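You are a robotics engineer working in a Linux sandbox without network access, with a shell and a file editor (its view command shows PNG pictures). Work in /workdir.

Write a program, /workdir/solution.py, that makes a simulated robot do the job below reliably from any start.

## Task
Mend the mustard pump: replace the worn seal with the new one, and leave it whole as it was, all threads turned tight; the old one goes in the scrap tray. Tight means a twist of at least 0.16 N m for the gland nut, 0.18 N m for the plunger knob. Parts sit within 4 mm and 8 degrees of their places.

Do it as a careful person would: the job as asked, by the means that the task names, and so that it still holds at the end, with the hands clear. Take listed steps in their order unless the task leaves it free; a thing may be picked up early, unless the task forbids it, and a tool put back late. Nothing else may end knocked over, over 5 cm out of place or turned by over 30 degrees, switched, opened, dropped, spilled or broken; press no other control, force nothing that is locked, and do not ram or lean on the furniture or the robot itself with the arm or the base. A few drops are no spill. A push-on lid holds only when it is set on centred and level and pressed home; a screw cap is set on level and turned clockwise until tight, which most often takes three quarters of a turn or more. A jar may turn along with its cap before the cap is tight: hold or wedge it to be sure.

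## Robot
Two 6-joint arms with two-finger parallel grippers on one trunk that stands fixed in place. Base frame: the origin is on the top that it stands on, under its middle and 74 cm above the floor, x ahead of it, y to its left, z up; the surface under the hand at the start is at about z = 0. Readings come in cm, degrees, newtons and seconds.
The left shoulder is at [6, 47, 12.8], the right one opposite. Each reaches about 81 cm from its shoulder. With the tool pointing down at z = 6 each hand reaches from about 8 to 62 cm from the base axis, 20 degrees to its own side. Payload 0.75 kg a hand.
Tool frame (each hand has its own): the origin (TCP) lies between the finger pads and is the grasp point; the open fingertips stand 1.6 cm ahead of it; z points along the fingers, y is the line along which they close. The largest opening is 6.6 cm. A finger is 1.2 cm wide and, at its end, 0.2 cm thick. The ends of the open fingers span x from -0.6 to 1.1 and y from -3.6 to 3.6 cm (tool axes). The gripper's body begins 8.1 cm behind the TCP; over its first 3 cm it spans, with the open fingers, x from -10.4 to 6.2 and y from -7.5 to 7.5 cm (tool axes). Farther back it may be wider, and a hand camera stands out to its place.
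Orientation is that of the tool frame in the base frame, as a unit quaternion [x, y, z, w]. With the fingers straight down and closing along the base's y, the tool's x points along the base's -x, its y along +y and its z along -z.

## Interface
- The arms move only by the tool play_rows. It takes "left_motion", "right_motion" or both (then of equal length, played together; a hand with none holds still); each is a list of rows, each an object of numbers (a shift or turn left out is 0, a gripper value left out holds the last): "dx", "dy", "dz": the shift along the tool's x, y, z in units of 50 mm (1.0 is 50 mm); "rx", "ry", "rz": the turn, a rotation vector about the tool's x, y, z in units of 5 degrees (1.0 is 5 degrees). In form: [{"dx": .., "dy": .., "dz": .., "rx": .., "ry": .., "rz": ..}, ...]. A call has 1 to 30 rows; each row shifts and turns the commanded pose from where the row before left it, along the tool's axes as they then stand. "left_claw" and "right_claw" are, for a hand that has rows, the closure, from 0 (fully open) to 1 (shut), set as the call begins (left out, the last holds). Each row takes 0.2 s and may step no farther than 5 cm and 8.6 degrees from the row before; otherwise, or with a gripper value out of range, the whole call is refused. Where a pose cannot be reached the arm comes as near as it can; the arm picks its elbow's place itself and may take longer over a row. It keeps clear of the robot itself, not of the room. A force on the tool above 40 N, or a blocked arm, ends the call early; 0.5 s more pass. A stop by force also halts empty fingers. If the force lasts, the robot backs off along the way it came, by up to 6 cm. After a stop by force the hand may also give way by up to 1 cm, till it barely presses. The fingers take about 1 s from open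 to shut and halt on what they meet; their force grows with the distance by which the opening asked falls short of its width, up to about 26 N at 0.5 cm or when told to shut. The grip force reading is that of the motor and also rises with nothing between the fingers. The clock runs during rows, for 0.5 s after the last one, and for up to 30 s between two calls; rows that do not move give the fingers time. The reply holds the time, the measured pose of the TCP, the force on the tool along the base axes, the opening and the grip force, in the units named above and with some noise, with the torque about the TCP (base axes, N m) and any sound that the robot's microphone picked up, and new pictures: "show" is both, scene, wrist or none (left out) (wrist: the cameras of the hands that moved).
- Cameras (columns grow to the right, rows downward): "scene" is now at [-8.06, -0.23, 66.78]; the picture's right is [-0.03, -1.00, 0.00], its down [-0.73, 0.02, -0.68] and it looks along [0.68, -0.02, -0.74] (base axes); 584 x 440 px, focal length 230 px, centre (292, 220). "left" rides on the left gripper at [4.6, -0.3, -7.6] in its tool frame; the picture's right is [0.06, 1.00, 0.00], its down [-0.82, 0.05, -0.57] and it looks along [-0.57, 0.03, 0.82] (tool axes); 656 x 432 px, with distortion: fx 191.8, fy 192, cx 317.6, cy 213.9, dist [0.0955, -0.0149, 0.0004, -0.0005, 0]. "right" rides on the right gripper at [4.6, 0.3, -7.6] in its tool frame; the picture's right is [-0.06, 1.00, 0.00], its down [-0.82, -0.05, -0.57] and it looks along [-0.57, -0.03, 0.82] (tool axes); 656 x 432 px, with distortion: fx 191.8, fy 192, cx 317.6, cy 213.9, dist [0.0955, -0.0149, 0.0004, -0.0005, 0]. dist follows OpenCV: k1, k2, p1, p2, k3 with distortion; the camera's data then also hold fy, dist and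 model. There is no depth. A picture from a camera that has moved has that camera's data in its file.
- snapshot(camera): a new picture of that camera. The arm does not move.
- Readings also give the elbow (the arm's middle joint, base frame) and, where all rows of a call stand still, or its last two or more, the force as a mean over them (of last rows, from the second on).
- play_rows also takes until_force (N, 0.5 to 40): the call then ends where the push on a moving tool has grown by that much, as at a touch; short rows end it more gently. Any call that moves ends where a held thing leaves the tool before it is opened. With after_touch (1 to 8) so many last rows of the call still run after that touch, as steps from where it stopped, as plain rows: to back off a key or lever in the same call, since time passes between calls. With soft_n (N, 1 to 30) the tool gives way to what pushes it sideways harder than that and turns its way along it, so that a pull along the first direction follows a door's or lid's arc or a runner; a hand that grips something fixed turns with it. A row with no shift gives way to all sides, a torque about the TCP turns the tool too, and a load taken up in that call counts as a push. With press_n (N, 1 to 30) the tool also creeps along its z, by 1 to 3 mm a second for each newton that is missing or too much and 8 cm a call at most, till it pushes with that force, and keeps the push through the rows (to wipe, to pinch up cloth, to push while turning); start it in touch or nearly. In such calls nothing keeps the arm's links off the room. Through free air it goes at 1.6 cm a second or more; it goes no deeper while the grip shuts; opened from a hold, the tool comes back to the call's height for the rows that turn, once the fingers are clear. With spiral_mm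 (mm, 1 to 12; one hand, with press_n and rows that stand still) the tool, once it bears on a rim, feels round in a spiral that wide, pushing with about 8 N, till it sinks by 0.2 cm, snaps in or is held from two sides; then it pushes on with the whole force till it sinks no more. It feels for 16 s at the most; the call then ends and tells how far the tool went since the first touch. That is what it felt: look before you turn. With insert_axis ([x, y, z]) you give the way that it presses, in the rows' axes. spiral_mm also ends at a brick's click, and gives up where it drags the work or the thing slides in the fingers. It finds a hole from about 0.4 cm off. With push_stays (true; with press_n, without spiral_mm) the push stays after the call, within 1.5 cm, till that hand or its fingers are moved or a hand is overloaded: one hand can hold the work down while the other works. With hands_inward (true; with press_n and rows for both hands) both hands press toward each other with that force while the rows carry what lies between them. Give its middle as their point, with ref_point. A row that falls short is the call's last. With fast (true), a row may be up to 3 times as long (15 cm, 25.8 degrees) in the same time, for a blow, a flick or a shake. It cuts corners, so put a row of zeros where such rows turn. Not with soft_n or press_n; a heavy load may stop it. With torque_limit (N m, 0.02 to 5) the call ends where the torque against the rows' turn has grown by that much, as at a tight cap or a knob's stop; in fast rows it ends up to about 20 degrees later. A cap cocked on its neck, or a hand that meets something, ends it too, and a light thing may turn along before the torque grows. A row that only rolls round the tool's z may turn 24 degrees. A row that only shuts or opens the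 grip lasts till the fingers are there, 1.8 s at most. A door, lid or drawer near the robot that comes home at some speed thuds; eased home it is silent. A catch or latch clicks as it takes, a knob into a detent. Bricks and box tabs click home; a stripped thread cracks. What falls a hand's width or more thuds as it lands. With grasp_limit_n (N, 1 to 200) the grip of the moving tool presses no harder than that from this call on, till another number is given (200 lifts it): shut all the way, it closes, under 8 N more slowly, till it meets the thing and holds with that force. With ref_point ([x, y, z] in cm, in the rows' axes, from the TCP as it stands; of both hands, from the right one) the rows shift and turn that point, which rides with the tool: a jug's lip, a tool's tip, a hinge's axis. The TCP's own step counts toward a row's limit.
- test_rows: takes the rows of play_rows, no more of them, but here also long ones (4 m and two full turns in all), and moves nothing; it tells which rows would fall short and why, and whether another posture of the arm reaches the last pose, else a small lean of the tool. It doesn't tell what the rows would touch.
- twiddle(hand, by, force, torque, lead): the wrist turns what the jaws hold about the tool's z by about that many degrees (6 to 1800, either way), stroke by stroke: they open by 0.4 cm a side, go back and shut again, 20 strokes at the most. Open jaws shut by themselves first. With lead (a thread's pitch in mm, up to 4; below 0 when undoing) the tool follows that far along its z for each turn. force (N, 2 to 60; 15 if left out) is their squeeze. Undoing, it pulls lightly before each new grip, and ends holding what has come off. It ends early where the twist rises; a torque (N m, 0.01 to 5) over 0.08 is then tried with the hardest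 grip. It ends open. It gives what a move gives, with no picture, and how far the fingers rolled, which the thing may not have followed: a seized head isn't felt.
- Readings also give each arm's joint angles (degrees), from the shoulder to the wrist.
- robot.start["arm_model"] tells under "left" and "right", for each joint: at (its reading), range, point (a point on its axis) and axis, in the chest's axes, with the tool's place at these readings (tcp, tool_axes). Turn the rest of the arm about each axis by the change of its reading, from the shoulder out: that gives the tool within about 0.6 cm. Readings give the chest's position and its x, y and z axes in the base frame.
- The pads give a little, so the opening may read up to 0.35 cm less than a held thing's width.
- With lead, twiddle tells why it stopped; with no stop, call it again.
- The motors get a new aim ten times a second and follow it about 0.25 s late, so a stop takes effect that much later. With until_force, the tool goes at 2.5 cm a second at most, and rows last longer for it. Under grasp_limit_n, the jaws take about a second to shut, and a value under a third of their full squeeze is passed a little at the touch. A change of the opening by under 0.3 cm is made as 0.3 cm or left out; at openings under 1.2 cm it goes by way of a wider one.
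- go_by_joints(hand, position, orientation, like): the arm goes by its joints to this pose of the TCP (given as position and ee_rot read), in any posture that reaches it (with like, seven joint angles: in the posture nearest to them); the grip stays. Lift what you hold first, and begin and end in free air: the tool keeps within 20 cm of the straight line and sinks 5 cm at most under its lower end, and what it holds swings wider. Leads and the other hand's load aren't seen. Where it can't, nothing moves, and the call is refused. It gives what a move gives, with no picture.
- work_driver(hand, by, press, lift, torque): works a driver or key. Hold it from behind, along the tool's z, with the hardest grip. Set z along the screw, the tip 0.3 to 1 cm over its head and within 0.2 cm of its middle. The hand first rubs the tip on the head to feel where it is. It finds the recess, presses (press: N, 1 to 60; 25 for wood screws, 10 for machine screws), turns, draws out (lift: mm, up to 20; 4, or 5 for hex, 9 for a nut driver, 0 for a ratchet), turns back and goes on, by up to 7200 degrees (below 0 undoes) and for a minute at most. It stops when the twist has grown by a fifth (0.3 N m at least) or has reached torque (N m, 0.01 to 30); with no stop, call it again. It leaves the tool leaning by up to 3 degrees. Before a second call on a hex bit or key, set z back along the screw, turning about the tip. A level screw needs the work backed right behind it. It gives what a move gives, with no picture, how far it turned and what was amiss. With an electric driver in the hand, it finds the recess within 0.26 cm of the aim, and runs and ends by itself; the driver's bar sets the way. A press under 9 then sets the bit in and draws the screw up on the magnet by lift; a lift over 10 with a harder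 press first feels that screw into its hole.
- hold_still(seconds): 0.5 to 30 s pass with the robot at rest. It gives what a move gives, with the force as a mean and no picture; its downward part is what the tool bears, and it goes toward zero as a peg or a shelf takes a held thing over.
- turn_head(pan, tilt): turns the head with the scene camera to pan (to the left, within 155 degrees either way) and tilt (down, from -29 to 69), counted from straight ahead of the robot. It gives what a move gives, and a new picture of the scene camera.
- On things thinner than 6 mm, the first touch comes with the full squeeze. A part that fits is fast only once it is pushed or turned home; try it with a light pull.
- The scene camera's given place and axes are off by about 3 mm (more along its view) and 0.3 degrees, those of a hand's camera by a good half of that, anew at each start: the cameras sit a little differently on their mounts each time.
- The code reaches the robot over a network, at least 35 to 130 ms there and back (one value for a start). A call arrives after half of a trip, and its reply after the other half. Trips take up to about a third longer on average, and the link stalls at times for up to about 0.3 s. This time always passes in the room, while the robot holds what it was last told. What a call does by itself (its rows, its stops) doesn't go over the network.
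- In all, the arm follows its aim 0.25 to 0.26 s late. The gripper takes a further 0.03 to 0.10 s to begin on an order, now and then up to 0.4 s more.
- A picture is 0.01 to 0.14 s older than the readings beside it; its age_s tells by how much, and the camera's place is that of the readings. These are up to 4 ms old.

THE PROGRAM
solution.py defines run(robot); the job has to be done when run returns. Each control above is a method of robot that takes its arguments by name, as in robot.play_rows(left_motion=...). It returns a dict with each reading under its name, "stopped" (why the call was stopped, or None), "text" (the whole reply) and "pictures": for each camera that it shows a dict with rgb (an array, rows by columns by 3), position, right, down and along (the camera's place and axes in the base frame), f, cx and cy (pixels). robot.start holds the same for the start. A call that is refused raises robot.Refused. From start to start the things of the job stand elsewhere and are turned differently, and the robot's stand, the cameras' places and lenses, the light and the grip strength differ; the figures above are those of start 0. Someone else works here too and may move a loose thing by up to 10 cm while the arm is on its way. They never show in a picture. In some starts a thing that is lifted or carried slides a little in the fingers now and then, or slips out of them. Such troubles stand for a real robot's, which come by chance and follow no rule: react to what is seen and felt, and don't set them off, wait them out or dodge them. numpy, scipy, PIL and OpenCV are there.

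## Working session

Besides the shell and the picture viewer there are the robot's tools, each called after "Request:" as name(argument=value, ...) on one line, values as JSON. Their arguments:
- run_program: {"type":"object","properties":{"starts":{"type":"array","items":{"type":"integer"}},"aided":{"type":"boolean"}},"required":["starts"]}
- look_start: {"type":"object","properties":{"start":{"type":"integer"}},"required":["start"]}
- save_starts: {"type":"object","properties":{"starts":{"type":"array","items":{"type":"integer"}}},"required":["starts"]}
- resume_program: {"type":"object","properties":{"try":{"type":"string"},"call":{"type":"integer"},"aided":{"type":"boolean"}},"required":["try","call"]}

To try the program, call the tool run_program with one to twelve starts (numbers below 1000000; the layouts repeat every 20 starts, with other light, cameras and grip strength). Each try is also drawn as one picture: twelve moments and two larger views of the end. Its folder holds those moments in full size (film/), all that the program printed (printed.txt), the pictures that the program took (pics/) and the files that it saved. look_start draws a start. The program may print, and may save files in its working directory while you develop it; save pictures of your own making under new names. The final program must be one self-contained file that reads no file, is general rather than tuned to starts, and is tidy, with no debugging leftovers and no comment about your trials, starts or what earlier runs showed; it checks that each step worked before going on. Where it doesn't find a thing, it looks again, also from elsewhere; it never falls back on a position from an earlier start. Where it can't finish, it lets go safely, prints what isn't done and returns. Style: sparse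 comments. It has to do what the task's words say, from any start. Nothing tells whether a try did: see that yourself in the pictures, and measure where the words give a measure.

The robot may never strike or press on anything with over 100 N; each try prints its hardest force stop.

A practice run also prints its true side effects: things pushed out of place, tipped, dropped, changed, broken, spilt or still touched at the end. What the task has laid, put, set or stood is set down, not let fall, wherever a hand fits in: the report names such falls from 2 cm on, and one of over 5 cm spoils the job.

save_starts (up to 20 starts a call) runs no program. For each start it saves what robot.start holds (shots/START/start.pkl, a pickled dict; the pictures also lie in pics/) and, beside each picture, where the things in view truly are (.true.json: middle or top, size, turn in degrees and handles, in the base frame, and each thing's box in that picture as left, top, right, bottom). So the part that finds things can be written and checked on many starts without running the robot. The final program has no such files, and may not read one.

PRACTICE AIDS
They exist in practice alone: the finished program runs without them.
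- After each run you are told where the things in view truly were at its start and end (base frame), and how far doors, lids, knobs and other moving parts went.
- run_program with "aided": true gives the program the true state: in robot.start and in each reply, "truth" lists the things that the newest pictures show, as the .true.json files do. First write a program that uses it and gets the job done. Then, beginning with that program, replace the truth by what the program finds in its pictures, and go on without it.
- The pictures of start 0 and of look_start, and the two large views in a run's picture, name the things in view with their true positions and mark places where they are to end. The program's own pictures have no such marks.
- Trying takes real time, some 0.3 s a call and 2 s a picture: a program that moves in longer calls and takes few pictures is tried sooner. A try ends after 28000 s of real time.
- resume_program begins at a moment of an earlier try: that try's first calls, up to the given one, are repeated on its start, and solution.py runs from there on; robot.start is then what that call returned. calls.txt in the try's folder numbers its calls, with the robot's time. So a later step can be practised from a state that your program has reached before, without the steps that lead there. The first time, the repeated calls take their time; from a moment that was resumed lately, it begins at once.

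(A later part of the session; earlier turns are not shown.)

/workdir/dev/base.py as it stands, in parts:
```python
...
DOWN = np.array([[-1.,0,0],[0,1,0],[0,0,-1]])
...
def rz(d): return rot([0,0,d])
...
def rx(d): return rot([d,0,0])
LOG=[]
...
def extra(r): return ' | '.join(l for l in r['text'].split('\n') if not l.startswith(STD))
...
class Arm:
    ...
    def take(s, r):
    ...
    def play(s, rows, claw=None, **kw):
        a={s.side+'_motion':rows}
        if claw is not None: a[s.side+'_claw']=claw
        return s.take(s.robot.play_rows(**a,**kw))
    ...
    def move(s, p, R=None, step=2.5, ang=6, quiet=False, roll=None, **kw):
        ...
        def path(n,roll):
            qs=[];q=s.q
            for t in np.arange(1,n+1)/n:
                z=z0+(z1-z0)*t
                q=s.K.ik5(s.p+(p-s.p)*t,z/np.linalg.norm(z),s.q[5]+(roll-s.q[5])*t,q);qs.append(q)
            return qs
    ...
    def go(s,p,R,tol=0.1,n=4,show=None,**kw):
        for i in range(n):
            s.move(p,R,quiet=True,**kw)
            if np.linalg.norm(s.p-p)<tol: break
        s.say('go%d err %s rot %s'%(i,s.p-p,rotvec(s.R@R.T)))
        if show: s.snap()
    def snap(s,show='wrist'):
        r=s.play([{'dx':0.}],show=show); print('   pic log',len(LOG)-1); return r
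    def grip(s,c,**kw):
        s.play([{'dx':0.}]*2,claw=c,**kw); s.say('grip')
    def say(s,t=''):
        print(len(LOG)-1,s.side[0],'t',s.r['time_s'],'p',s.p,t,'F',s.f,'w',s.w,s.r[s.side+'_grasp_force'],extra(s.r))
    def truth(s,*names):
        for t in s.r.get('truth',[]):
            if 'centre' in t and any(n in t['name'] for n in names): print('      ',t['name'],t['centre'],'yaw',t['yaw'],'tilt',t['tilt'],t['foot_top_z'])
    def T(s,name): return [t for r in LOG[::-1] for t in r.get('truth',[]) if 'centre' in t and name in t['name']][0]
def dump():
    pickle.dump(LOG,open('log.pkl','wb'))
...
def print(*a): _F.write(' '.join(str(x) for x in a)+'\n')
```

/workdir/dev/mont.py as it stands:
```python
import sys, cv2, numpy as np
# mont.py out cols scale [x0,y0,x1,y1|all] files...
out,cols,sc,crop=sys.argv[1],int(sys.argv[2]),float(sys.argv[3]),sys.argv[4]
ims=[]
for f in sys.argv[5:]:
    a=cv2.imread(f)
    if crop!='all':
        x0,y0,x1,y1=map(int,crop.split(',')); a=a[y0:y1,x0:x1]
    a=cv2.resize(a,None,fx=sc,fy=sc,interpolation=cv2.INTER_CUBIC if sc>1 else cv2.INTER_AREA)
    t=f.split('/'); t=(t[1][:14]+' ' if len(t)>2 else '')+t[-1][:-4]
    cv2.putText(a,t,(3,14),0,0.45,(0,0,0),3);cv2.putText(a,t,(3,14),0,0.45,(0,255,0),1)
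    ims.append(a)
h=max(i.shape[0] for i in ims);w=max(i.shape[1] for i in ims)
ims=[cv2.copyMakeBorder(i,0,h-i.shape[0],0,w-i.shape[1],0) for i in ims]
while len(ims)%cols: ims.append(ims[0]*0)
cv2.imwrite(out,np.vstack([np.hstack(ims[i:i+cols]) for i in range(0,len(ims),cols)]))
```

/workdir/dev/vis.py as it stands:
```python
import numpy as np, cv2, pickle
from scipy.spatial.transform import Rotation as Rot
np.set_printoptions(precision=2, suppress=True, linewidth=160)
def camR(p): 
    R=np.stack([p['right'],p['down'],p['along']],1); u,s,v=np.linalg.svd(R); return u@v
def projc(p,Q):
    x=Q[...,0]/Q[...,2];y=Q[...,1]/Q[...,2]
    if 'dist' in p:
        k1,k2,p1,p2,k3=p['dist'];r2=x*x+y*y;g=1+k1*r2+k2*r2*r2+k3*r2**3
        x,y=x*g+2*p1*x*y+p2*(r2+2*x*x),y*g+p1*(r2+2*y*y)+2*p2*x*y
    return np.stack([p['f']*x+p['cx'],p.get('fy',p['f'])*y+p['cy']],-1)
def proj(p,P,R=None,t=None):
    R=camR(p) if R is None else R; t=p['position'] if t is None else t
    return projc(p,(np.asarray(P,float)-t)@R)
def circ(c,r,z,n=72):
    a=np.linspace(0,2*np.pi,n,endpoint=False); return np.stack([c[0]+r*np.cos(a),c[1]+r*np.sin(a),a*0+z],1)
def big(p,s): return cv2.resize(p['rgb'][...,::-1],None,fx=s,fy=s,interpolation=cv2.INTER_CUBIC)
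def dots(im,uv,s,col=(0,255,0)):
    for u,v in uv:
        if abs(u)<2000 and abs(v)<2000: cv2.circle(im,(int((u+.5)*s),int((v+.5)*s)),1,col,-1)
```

View /tmp/a.png

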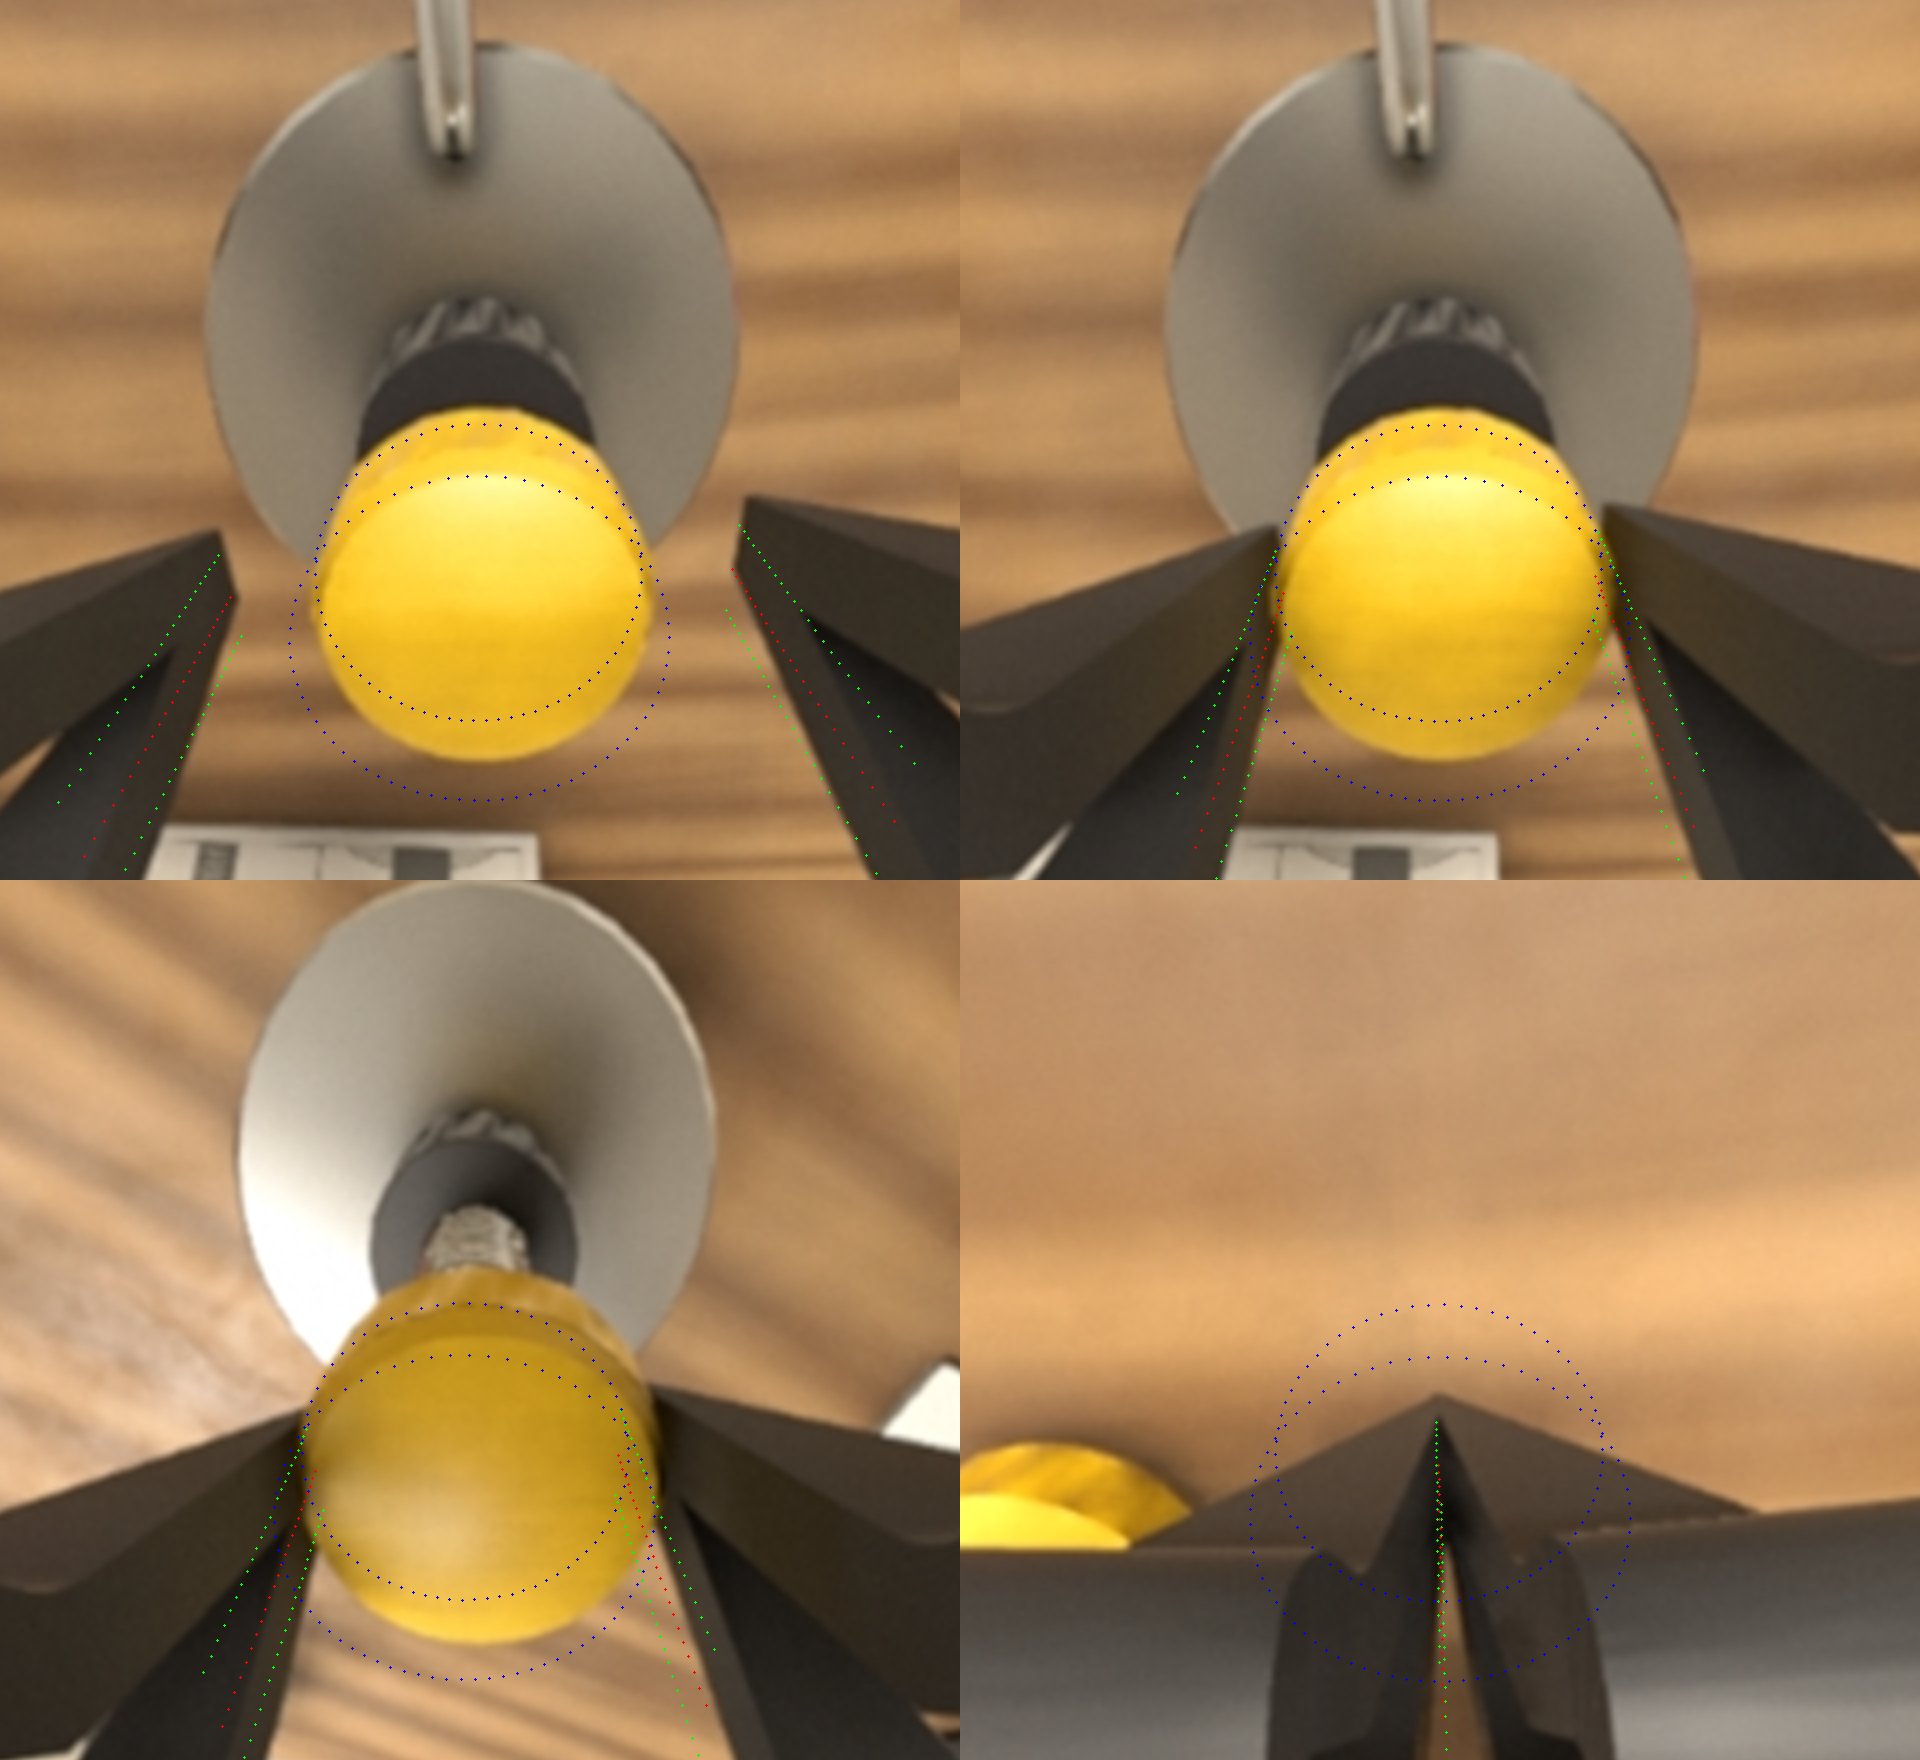

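```bash
cd /workdir; cat > /tmp/o.py <<'EOF'
import sys; sys.path.insert(0,'/workdir/dev')
from vis import *
def tool(r,side='right'):
    p=r['pictures'][side];R=Rot.from_quat(r[side+'_ee_rot']).as_matrix();t=np.array(r[side+'_position'])
    return R.T@camR(p),R.T@(p['position']-t)
A=[];b=[]
for f in ('002','003','010'):
  for r in pickle.load(open(f'runs/{f}_start0/log.pkl','rb')):
    if 'right' in r.get('pictures',{}):
        R=Rot.from_quat(r['right_ee_rot']).as_matrix();A.append(np.c_[R,np.eye(3)]);b.append(r['pictures']['right']['position']-r['right_position'])
A=np.vstack(A);b=np.hstack(b);x=np.linalg.lstsq(A,b,rcond=None)[0];print(x,np.std(A@x-b),len(b))
for i in range(20):
    r=pickle.load(open(f'shots/{i}/start.pkl','rb'));o=''
    for side in ('left','right'):
        Rc,tc=tool(r,side);p=r['pictures'][side]
        g=cv2.GaussianBlur(p['rgb'].astype(np.float32).max(2),(0,0),.6)
        tips=[]
        for sg in (-1,1):
            uv=proj(p,[[0.5,sg*3.3,1.6]],Rc,tc)[0];tips.append(uv)
        o+=f" {side[0]} {tc} {Rot.from_matrix(Rc).as_euler('zyx',degrees=True)} f {p['f']} {p['cx']} {p['cy']} {p['dist'][0]}"
    print(i,o)
out=[]
for i in range(20):
    r=pickle.load(open(f'shots/{i}/start.pkl','rb'));side=('left','right')[i%2]
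    Rc,tc=tool(r,side);p=r['pictures'][side];s=4;im=big(p,s)
    for sg in (-1,1):
        for x in (-0.6,0,0.6): dots(im,proj(p,[[x,sg*3.3,z] for z in np.arange(-3,1.61,.2)],Rc,tc),s,(0,255,0) if x else (0,0,255))
    u=proj(p,[[0,3.3,1.6]],Rc,tc)[0].astype(int)
    out.append(im[(u[1]-35)*s:(u[1]+35)*s,(u[0]-30)*s:(u[0]+40)*s])
cv2.imwrite('/tmp/a.png',np.vstack([np.hstack(out[k:k+5]) for k in range(0,20,5)]))
EOF
python3 /tmp/o.py
```

```text
[ 4.64  0.28 -7.6   0.   -0.09 -0.02] 0.016552448458758466 111
0  l [ 4.62 -0.32 -7.57] [ 85.77 -34.95  -2.42] f 191.8 317.6 213.9 0.0955 r [ 4.63  0.21 -7.55] [ 94.32 -34.93   2.51] f 191.8 317.6 213.9 0.0955
1  l [ 4.68 -0.35 -7.53] [ 85.7  -35.16  -2.45] f 191.8 317.6 213.9 0.0955 r [ 4.73  0.23 -7.57] [ 94.11 -35.06   2.39] f 191.8 317.6 213.9 0.0955
2  l [ 4.69 -0.21 -7.58] [ 85.75 -34.98  -2.42] f 191.8 317.6 213.9 0.0955 r [ 4.6   0.36 -7.58] [ 94.19 -35.03   2.44] f 191.8 317.6 213.9 0.0955
3  l [ 4.68 -0.32 -7.58] [ 85.73 -34.89  -2.55] f 191.8 317.6 213.9 0.0955 r [ 4.73  0.26 -7.58] [ 94.19 -34.97   2.29] f 191.8 317.6 213.9 0.0955
4  l [ 4.61 -0.35 -7.55] [ 85.69 -35.    -2.55] f 191.8 317.6 213.9 0.0955 r [ 4.66  0.15 -7.56] [ 94.07 -34.97   2.33] f 191.8 317.6 213.9 0.0955
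5  l [ 4.59 -0.31 -7.55] [ 85.81 -35.03  -2.39] f 191.8 317.6 213.9 0.0955 r [ 4.62  0.19 -7.58] [ 94.11 -35.08   2.32] f 191.8 317.6 213.9 0.0955
6  l [ 4.63 -0.2  -7.54] [ 85.79 -34.95  -2.46] f 191.8 317.6 213.9 0.0955 r [ 4.55  0.4  -7.56] [ 94.3  -35.01   2.47] f 191.8 317.6 213.9 0.0955
7  l [ 4.67 -0.23 -7.54] [ 85.91 -35.    -2.35] f 191.8 317.6 213.9 0.0955 r [ 4.61  0.37 -7.58] [ 94.31 -34.96   2.41] f 191.8 317.6 213.9 0.0955
8  l [ 4.68 -0.32 -7.54] [ 85.97 -34.9   -2.33] f 191.8 317.6 213.9 0.0955 r [ 4.75  0.25 -7.59] [ 94.34 -34.87   2.5 ] f 191.8 317.6 213.9 0.0955
9  l [ 4.69 -0.35 -7.54] [ 85.95 -35.1   -2.33] f 191.8 317.6 213.9 0.0955 r [ 4.76  0.24 -7.57] [ 94.32 -34.99   2.53] f 191.8 317.6 213.9 0.0955
10  l [ 4.69 -0.34 -7.53] [ 85.76 -34.95  -2.4 ] f 191.8 317.6 213.9 0.0955 r [ 4.7   0.26 -7.6 ] [ 94.23 -34.94   2.46] f 191.8 317.6 213.9 0.0955
11  l [ 4.63 -0.3  -7.56] [ 85.63 -35.05  -2.35] f 191.8 317.6 213.9 0.0955 r [ 4.61  0.23 -7.56] [ 94.1  -35.05   2.46] f 191.8 317.6 213.9 0.0955
12  l [ 4.62 -0.31 -7.53] [ 85.83 -35.    -2.47] f 191.8 317.6 213.9 0.0955 r [ 4.62  0.18 -7.55] [ 94.18 -35.05   2.37] f 191.8 317.6 213.9 0.0955
13  l [ 4.68 -0.2  -7.56] [ 85.74 -34.98  -2.42] f 191.8 317.6 213.9 0.0955 r [ 4.68  0.38 -7.58] [ 94.09 -35.02   2.4 ] f 191.8 317.6 213.9 0.0955
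14  l [ 4.59 -0.21 -7.55] [ 85.8  -34.99  -2.44] f 191.8 317.6 213.9 0.0955 r [ 4.54  0.33 -7.57] [ 94.1  -34.97   2.33] f 191.8 317.6 213.9 0.0955
15  l [ 4.61 -0.21 -7.55] [ 85.78 -34.89  -2.47] f 191.8 317.6 213.9 0.0955 r [ 4.54  0.38 -7.6 ] [ 94.16 -34.95   2.38] f 191.8 317.6 213.9 0.0955
16  l [ 4.63 -0.21 -7.57] [ 85.72 -35.03  -2.43] f 191.8 317.6 213.9 0.0955 r [ 4.53  0.34 -7.58] [ 94.17 -35.     2.38] f 191.8 317.6 213.9 0.0955
17  l [ 4.67 -0.33 -7.56] [ 85.82 -35.04  -2.43] f 191.8 317.6 213.9 0.0955 r [ 4.71  0.21 -7.57] [ 94.31 -34.98   2.44] f 191.8 317.6 213.9 0.0955
18  l [ 4.68 -0.26 -7.56] [ 85.77 -34.99  -2.48] f 191.8 317.6 213.9 0.0955 r [ 4.7   0.35 -7.58] [ 94.16 -35.02   2.41] f 191.8 317.6 213.9 0.0955
19  l [ 4.62 -0.22 -7.58] [ 85.73 -34.93  -2.48] f 191.8 317.6 213.9 0.0955 r [ 4.55  0.31 -7.6 ] [ 94.18 -34.94   2.35] f 191.8 317.6 213.9 0.0955
```

View /tmp/a.png

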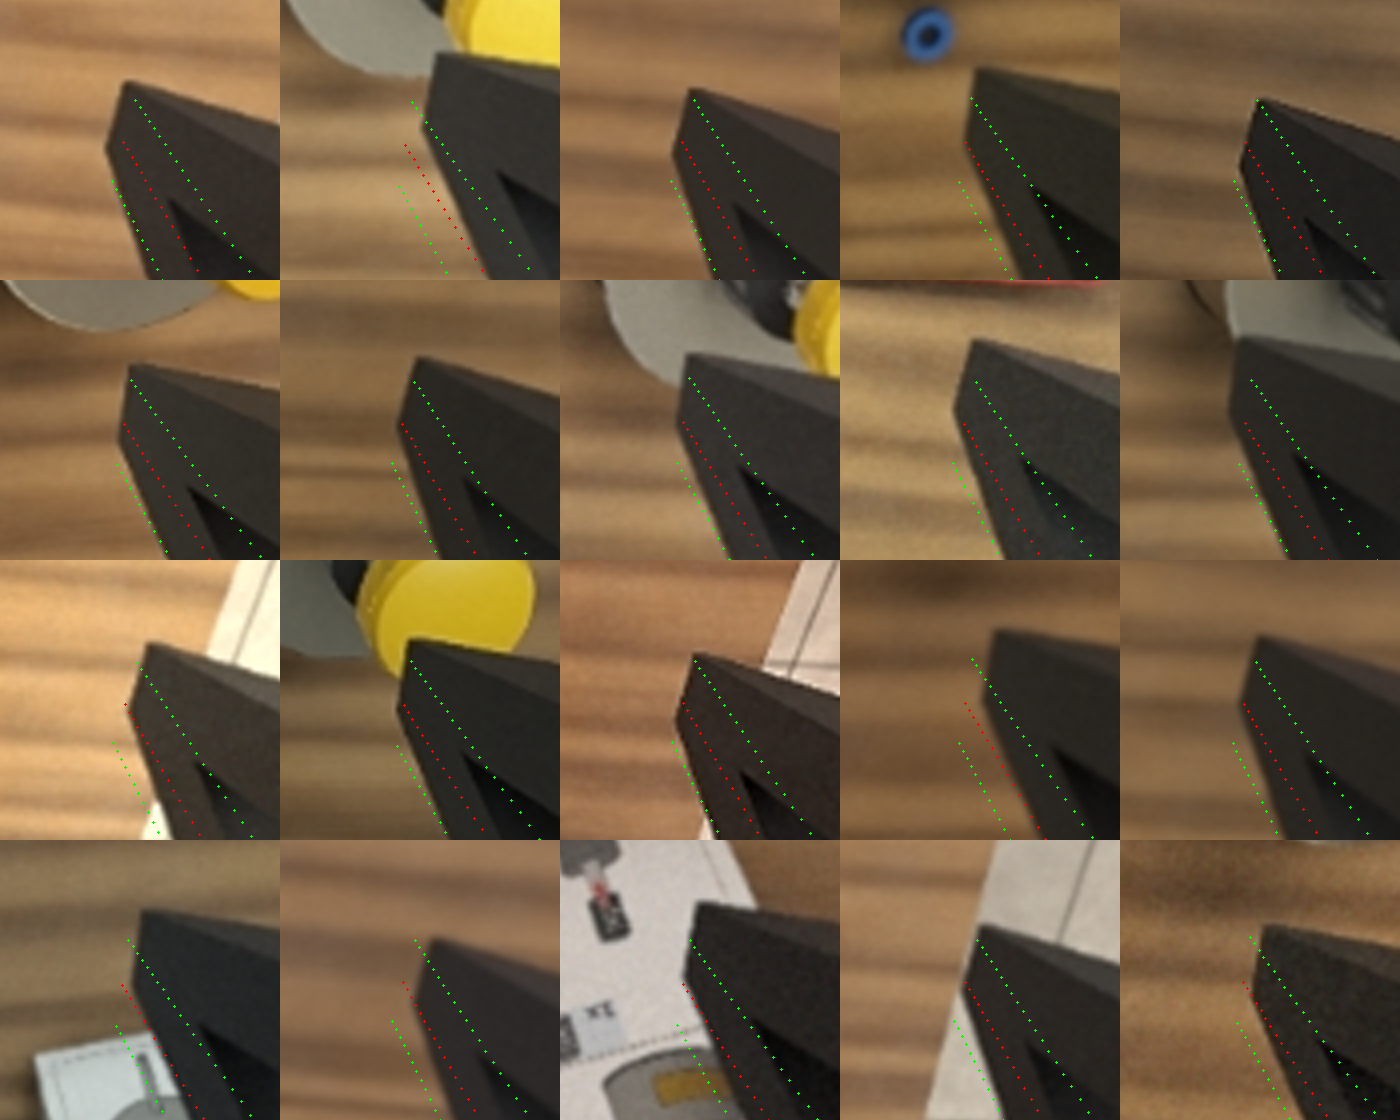

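```bash
cd /workdir; cat > dev/e7.py <<'EOF'
def run(robot):
    A=Arm(robot,'right')
    p0=A.p.copy();r0=A.q[5]
    def rel():
        t=A.T('knob');print('   rel',A.p,A.R.T@(np.array(t['centre'])-A.p),t['tilt'],t['yaw'],A.w,A.r['right_grasp_force'],A.r['time_s'],extra(A.r))
    rel()
    for i in range(4):
        A.take(robot.hold_still(seconds=5));rel();A.snap()
        if A.w<1: break
    for i in range(1,9):
        A.move(p0+np.array([-2,-12,0])*i/8,DOWN,roll=r0,quiet=True);rel();A.snap()
        if A.w<1: break
    dump()
EOF
cat dev/base.py dev/e7.py > solution.py
```

```text
(no output)
```

Request:
resume_program(try="009_start0", call=65, aided=true)

```text
start 0: the program ran to its end; ended at 163 s after 16 calls; force stops 0; side effects: none; picture: runs/012_start0/film.png
truly, at the start (base frame, cm): new seal middle [36.1, -32.2, 0.5], turned -52.0 degrees; return spring middle [29.5, -3.0, 17.3], turned -90.0 degrees; gland nut middle [29.5, -3.0, 13.4], turned -90.0 degrees; plunger knob middle [29.5, -3.0, 20.4], turned -90.0 degrees; scrap tray top [26.5, 25.0, 0.4], turned -90.0 degrees; mustard pump middle [27.3, -3.0, 10.4], turned -90.0 degrees; peg board middle [26.5, -27.0, 0.8], turned -90.0 degrees; leaflet middle [60.4, -23.6, 13.3], turned -98.0 degrees; scrap tray middle [26.5, 25.0, 1.3], turned -90.0 degrees
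truly, at the end (base frame, cm): new seal middle [36.1, -32.2, 0.5], turned -52.0 degrees; return spring middle [28.9, -3.0, 17.3], turned -84.0 degrees; gland nut middle [28.9, -3.0, 13.4], turned -84.0 degrees; plunger knob middle [30.5, -15.4, 1.1], turned 32.0 degrees; scrap tray top [26.5, 25.0, 0.4], turned -90.0 degrees; mustard pump middle [26.7, -3.3, 10.4], turned -84.0 degrees; scrap tray middle [26.5, 25.0, 1.3], turned -90.0 degrees; peg board middle [26.5, -27.0, 0.8], turned -90.0 degrees; leaflet middle [60.4, -23.6, 13.3], turned -98.0 degrees
```

```bash
cd /workdir; D=$(ls -d runs/* | tail -1); echo $D; grep -v pic $D/dbg.txt; python3 dev/mont.py /tmp/a.png 7 2 260,120,390,250 $D/pics/*_right.png
```

```text
runs/012_start0
   rel [28.61 -3.37 24.4 ] [0.2  0.03 0.3 ] 1 15.0 4.0 17.9 130.6 
   rel [28.63 -3.34 24.43] [0.31 0.01 0.33] 1 15.0 4.0 17.5 136.2 
   rel [28.63 -3.34 24.43] [0.31 0.02 0.32] 1 15.0 4.0 17.6 142.6 
   rel [28.64 -3.33 24.41] [0.29 0.02 0.31] 1 15.0 4.0 17.3 148.9 
   rel [28.64 -3.31 24.38] [0.28 0.03 0.28] 1 15.0 4.0 18.1 155.3 
   rel [28.54 -4.81 24.15] [0.28 0.03 0.35] 1 14.0 4.0 17.3 156.8 
   rel [28.32 -6.38 24.34] [0.29 0.06 0.54] 0 13.0 4.0 18.0 158.4 
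   rel [28.1  -7.87 24.3 ] [ 0.25 -0.05  0.5 ] 0 12.0 4.0 17.5 160.2 
   rel [27.73 -9.25 24.25] [ 0.22 -0.06  0.55] 1 11.0 4.05 0.5 161.8 
```

View /tmp/a.png

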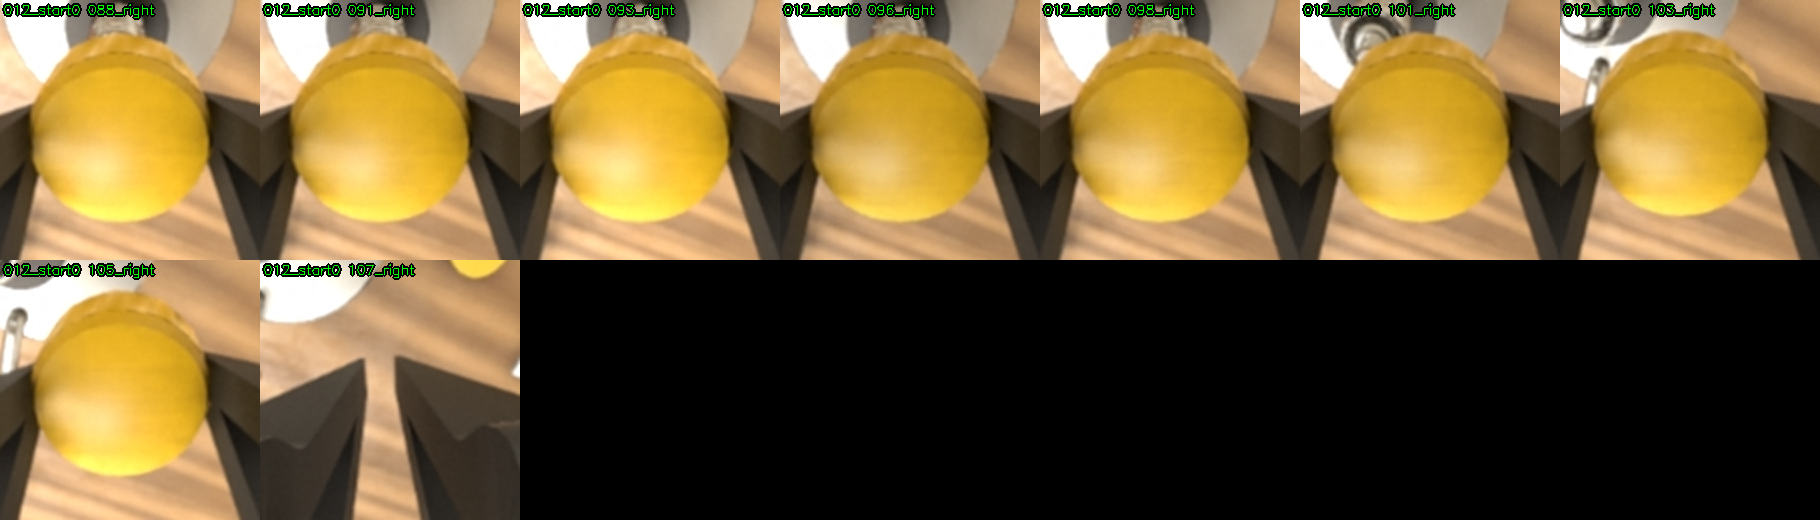

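```bash
cd /workdir; cat > dev/e6.py <<'EOF'
def side_look(A,B,c,zs):
    B.take(LOG[-1])
    B.move([c[0],c[1]+22,24],rx(-45)@DOWN@rz(-90),quiet=True)
    for y,z,a in zs:
        B.move([c[0],c[1]+y,z],rx(-a)@DOWN@rz(-90),show='wrist');print('side',B.r['left_joint angles'])
    B.move([c[0],c[1]+22,24],rx(-45)@DOWN@rz(-90),quiet=True)
    A.take(LOG[-1])
def undo(A,name,n,z0,deg=300):
    for i in range(n):
        A.grip(1,grasp_limit_n=20)
        A.play([dict(rz=-4.)]*(deg//20),soft_n=2);A.lag*=0
        A.say('turn');A.truth(name,'pump')
        if i==n-1: break
        A.grip(0.15)
        t=A.T(name)
        A.play([dict(rz=4.)]*(deg//20))
        A.go(np.array(t['centre'])+[0,0,z0],DOWN,n=2,roll=150)
def park(A,xy,z,name):
    A.move([A.p[0]-1,A.p[1]-8,A.p[2]],DOWN,roll=A.q[5],step=1)
    A.move([*xy,22],DOWN)
    A.go([*xy,z+1],DOWN,n=1,show=1)
    A.go([*xy,z],DOWN,n=2)
    A.grip(0.);A.snap()
    A.move([*xy,6],DOWN,show='wrist');A.truth(name)
    A.move([xy[0]-5,xy[1],6],DOWN,show='wrist')
    A.move([*xy,25],DOWN,quiet=True)
def over(A,name,z,roll):
    c=np.array(A.T(name)['centre'])*[1,1,0]
    A.move(c+[0,-8,25],DOWN,roll=roll)
    A.go(c+[0,0,24],DOWN,show=1,roll=roll,n=2)
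    A.go(c+[0,0,z],DOWN,show=1,roll=roll,step=1)
    return c
def run(robot):
    A=Arm(robot,'right');B=Arm(robot,'left')
    c=over(A,'knob',20.8,60)
    for x in np.arange(-1.2,1.7,.4):
        A.go(c+[0,0,20.8]-A.R[:,0]*x,DOWN,roll=60,n=3)
        A.grip(1,grasp_limit_n=6);A.snap();print('OFFSET',x,A.w);A.grip(0.15)
    A.go(c+[0,0,20.8],DOWN,roll=150)
    undo(A,'knob',10,.4)
    A.move([*A.p[:2],24.5],step=.5,show='wrist');A.truth('knob','pump')
    park(A,(12,-14),1.8,'knob')
    c=over(A,'spring',17.1,60)
    A.grip(1,grasp_limit_n=10);A.snap()
    A.move([*A.p[:2],24.5],DOWN,roll=60,step=.5,show='wrist');A.truth('spring','pump')
    park(A,(12,-20),1.9,'spring')
    side_look(A,B,c,[(5,19,75),(4,15,75)])
    c=over(A,'gland',13.8,150)
    undo(A,'gland',4,.4)
    A.snap()
    dump()
EOF
cat dev/base.py dev/e6.py > solution.py
```

```text
(no output)
```

Request:
run_program(starts=[3], aided=true)

```text
start 3: the program ran to its end; ended at 308 s after 185 calls; force stops 9, the hardest at 56 N; side effects: mustard pump was pushed out of place; pump knob is still touched; picture: runs/013_start3/film.png
truly, at the start (base frame, cm): new seal middle [38.2, -7.8, 0.5], turned 36.0 degrees; return spring middle [24.5, -8.0, 17.3], turned -90.0 degrees; gland nut middle [24.5, -8.0, 13.4], turned -90.0 degrees; plunger knob middle [24.5, -8.0, 20.4], turned -90.0 degrees; scrap tray top [21.5, 20.0, 0.4], turned -90.0 degrees; mustard pump middle [22.3, -8.0, 10.4], turned -90.0 degrees; peg board middle [21.5, -32.0, 0.8], turned -90.0 degrees; leaflet middle [52.4, -36.6, 13.3], turned -104.0 degrees
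truly, at the end (base frame, cm): new seal middle [38.2, -7.8, 0.5], turned 36.0 degrees; return spring middle [0.6, -18.5, 18.2], turned 114.0 degrees; gland nut middle [2.2, -17.8, 14.6], turned -71.0 degrees; plunger knob middle [-0.5, -19.0, 21.6], turned 98.0 degrees; scrap tray top [21.5, 20.0, 0.4], turned -90.0 degrees; mustard pump middle [5.1, -16.3, 12.6], turned 120.0 degrees; scrap tray middle [21.5, 20.0, 1.3], turned -90.0 degrees; peg board middle [21.5, -32.0, 0.8], turned -90.0 degrees
```

```bash
cd /workdir; D=$(ls -d runs/* | tail -1); echo $D; grep "OFFSET" $D/dbg.txt | tr '\n' ' '; grep  "knob\|gland\|spring\|stopped\|reach" $D/dbg.txt | cut -c1-200; tail -4 $D/dbg.txt;  ls $D/pics/*.png | xargs -n1 basename | tr '\n' ' '
```

```text
runs/013_start3
OFFSET -1.2 3.16 OFFSET -0.7999999999999999 3.63 OFFSET -0.3999999999999999 3.88 OFFSET 2.220446049250313e-16 4.15 OFFSET 0.40000000000000013 4.06 OFFSET 0.8 4.19 OFFSET 1.2000000000000004 4.22 OFFSET 1.6000000000000003 4.22        plunger knob [24.5, -8.1, 20.5] yaw -161.0 tilt 0 [19.4, 21.5]
       plunger knob [24.0, -8.0, 20.9] yaw 130.0 tilt 4 [19.7, 22.1]
       plunger knob [23.7, -7.3, 21.2] yaw -162.0 tilt 8 [19.7, 22.7]
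       plunger knob [25.4, -4.5, 20.7] yaw 123.0 tilt 0 [19.7, 21.8]
       plunger knob [24.4, -4.5, 21.2] yaw 59.0 tilt 5 [19.9, 22.4]
       plunger knob [25.2, -2.7, 21.0] yaw 170.0 tilt 2 [19.8, 22.1]
       plunger knob [24.6, -2.2, 21.3] yaw 56.0 tilt 5 [20.0, 22.6]
       plunger knob [25.3, -0.4, 21.2] yaw 157.0 tilt 3 [20.0, 22.4]
       plunger knob [25.3, 0.7, 21.2] yaw -54.0 tilt 3 [20.0, 22.4]
       plunger knob [25.9, 1.6, 21.1] yaw -155.0 tilt 1 [20.0, 22.2]
       plunger knob [25.5, 1.1, 21.3] yaw -158.0 tilt 2 [20.1, 22.4]
118 r t 190.6 p [25.11 -3.5  23.39] err [-0.06  3.94  1.12] rot [-0.05  0.12  2.03] F [ -5.2 -10.2  -6. ] w 0.0 0.1 stopped in row 5 (right hand): the held thing left the tool; the commanded pose is n
       plunger knob [26.1, 1.8, 21.1] yaw -137.0 tilt 0 [20.0, 22.1]
141 r t 228.3 p [26.28  1.87 17.13] err [-0.28  0.23 -7.37] rot [-3.66  1.62  0.65] F [ 8.  19.6  8.9] w 2.94 9.7 stopped in row 8 (right hand): the force on the tool passed its limit at 40 N (the rea
       return spring [25.9, 2.7, 17.3] yaw -144.0 tilt 0 [15.3, 19.3]
144 r t 235.0 p [ 12.23 -20.9   16.86] go0 err [ 0.23 -0.9  13.96] rot [-1.22 -0.49 -1.29] F [-0.4 -3.8 -2.9] w 3.07 1.6 stopped in row 4 (right hand): the held thing left the tool; the commanded pose
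147 r t 237.9 p [ 12.2  -20.61  16.87] go1 err [ 0.2  -0.61 14.97] rot [ 1.33 -0.73 -1.48] F [-1.6 -3.6 -0.3] w 2.79 9.9 stopped in row 3 (right hand): the force on the tool passed its limit at 46 N (
150 r t 241.3 p [ 12.21 -20.08  14.69] err [ 0.21 -0.08  8.69] rot [ 2.68 -0.51 -0.88] F [-1.3 -6.2 -3.1] w 6.57 0.0 stopped in row 4 (right hand): the force on the tool passed its limit at 56 N (the 
       return spring [11.3, -20.2, 17.3] yaw -108.0 tilt 0 [15.3, 19.3]
151 r t 242.4 p [ 12.3  -19.95  14.7 ] err [5.3  0.05 8.7 ] rot [ 3.68 -1.36 -2.75] F [-1.2 -5.3 -2.2] w 6.57 0.0 stopped in row 3 (right hand): the force on the tool passed its limit at 52 N (the rea
166 r t 270.8 p [ 11.72 -19.6   14.76] go3 err [0.32 0.6  0.96] rot [  1.97   0.77 -71.39] F [-0.1  3.1  0.9] w 6.57 0.1 stopped in row 2 (right hand): the force on the tool passed its limit at 41 N (
169 r t 275.0 p [ 10.4  -19.27  14.94] turn F [-3.4  1.   1.2] w 2.76 17.1 stopped in row 4 (right hand): the held thing left the tool; the commanded pose is now the measured one
       gland nut [11.3, -20.5, 13.5] yaw 43.0 tilt 1 [11.6, 15.5]
173 r t 280.0 p [ 11.08 -19.87  14.75] go1 err [-0.12  0.43  0.95] rot [  1.41   0.62 -71.64] F [-0.1  2.7  2.3] w 5.64 0.1 stopped in row 1 (right hand): the force on the tool passed its limit at 44 
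175 r t 283.3 p [  9.87 -19.65  14.97] turn F [-2.9  0.  -0.5] w 2.79 12.3 stopped in row 4 (right hand): the held thing left the tool; the commanded pose is now the measured one
       gland nut [10.9, -20.5, 13.5] yaw 61.0 tilt 1 [11.5, 15.5]
179 r t 288.6 p [ 10.75 -19.82  14.74] go1 err [-0.05  0.48  0.94] rot [  1.45   0.84 -70.81] F [0.7 1.7 0.4] w 5.61 0.0 stopped in row 1 (right hand): the force on the tool passed its limit at 45 N (
       gland nut [6.4, -19.7, 14.4] yaw -63.0 tilt 13 [12.0, 16.8]
       gland nut [2.2, -17.8, 14.6] yaw -72.0 tilt 23 [11.9, 17.3]
187 r t 307.3 p [  6.35 -19.78  14.81] turn F [3.5 1.2 4.5] w 0.0 25.8 
       gland nut [2.2, -17.8, 14.6] yaw -72.0 tilt 23 [11.9, 17.3]
       mustard pump [5.1, -16.3, 12.6] yaw 120.0 tilt 23 [-0.4, 25.6]
   pic log 188
000_left.png 000_right.png 000_scene.png 004_right.png 010_right.png 016_right.png 024_right.png 031_right.png 038_right.png 045_right.png 051_right.png 058_right.png 065_right.png 142_right.png 149_right.png 153_right.png 154_right.png 155_right.png 161_right.png 166_right.png 169_right.png 170_right.png 174_right.png 179_right.png 180_right.png 181_right.png 185_left.png 186_left.png 192_right.png 197_right.png 220_right.png 
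```

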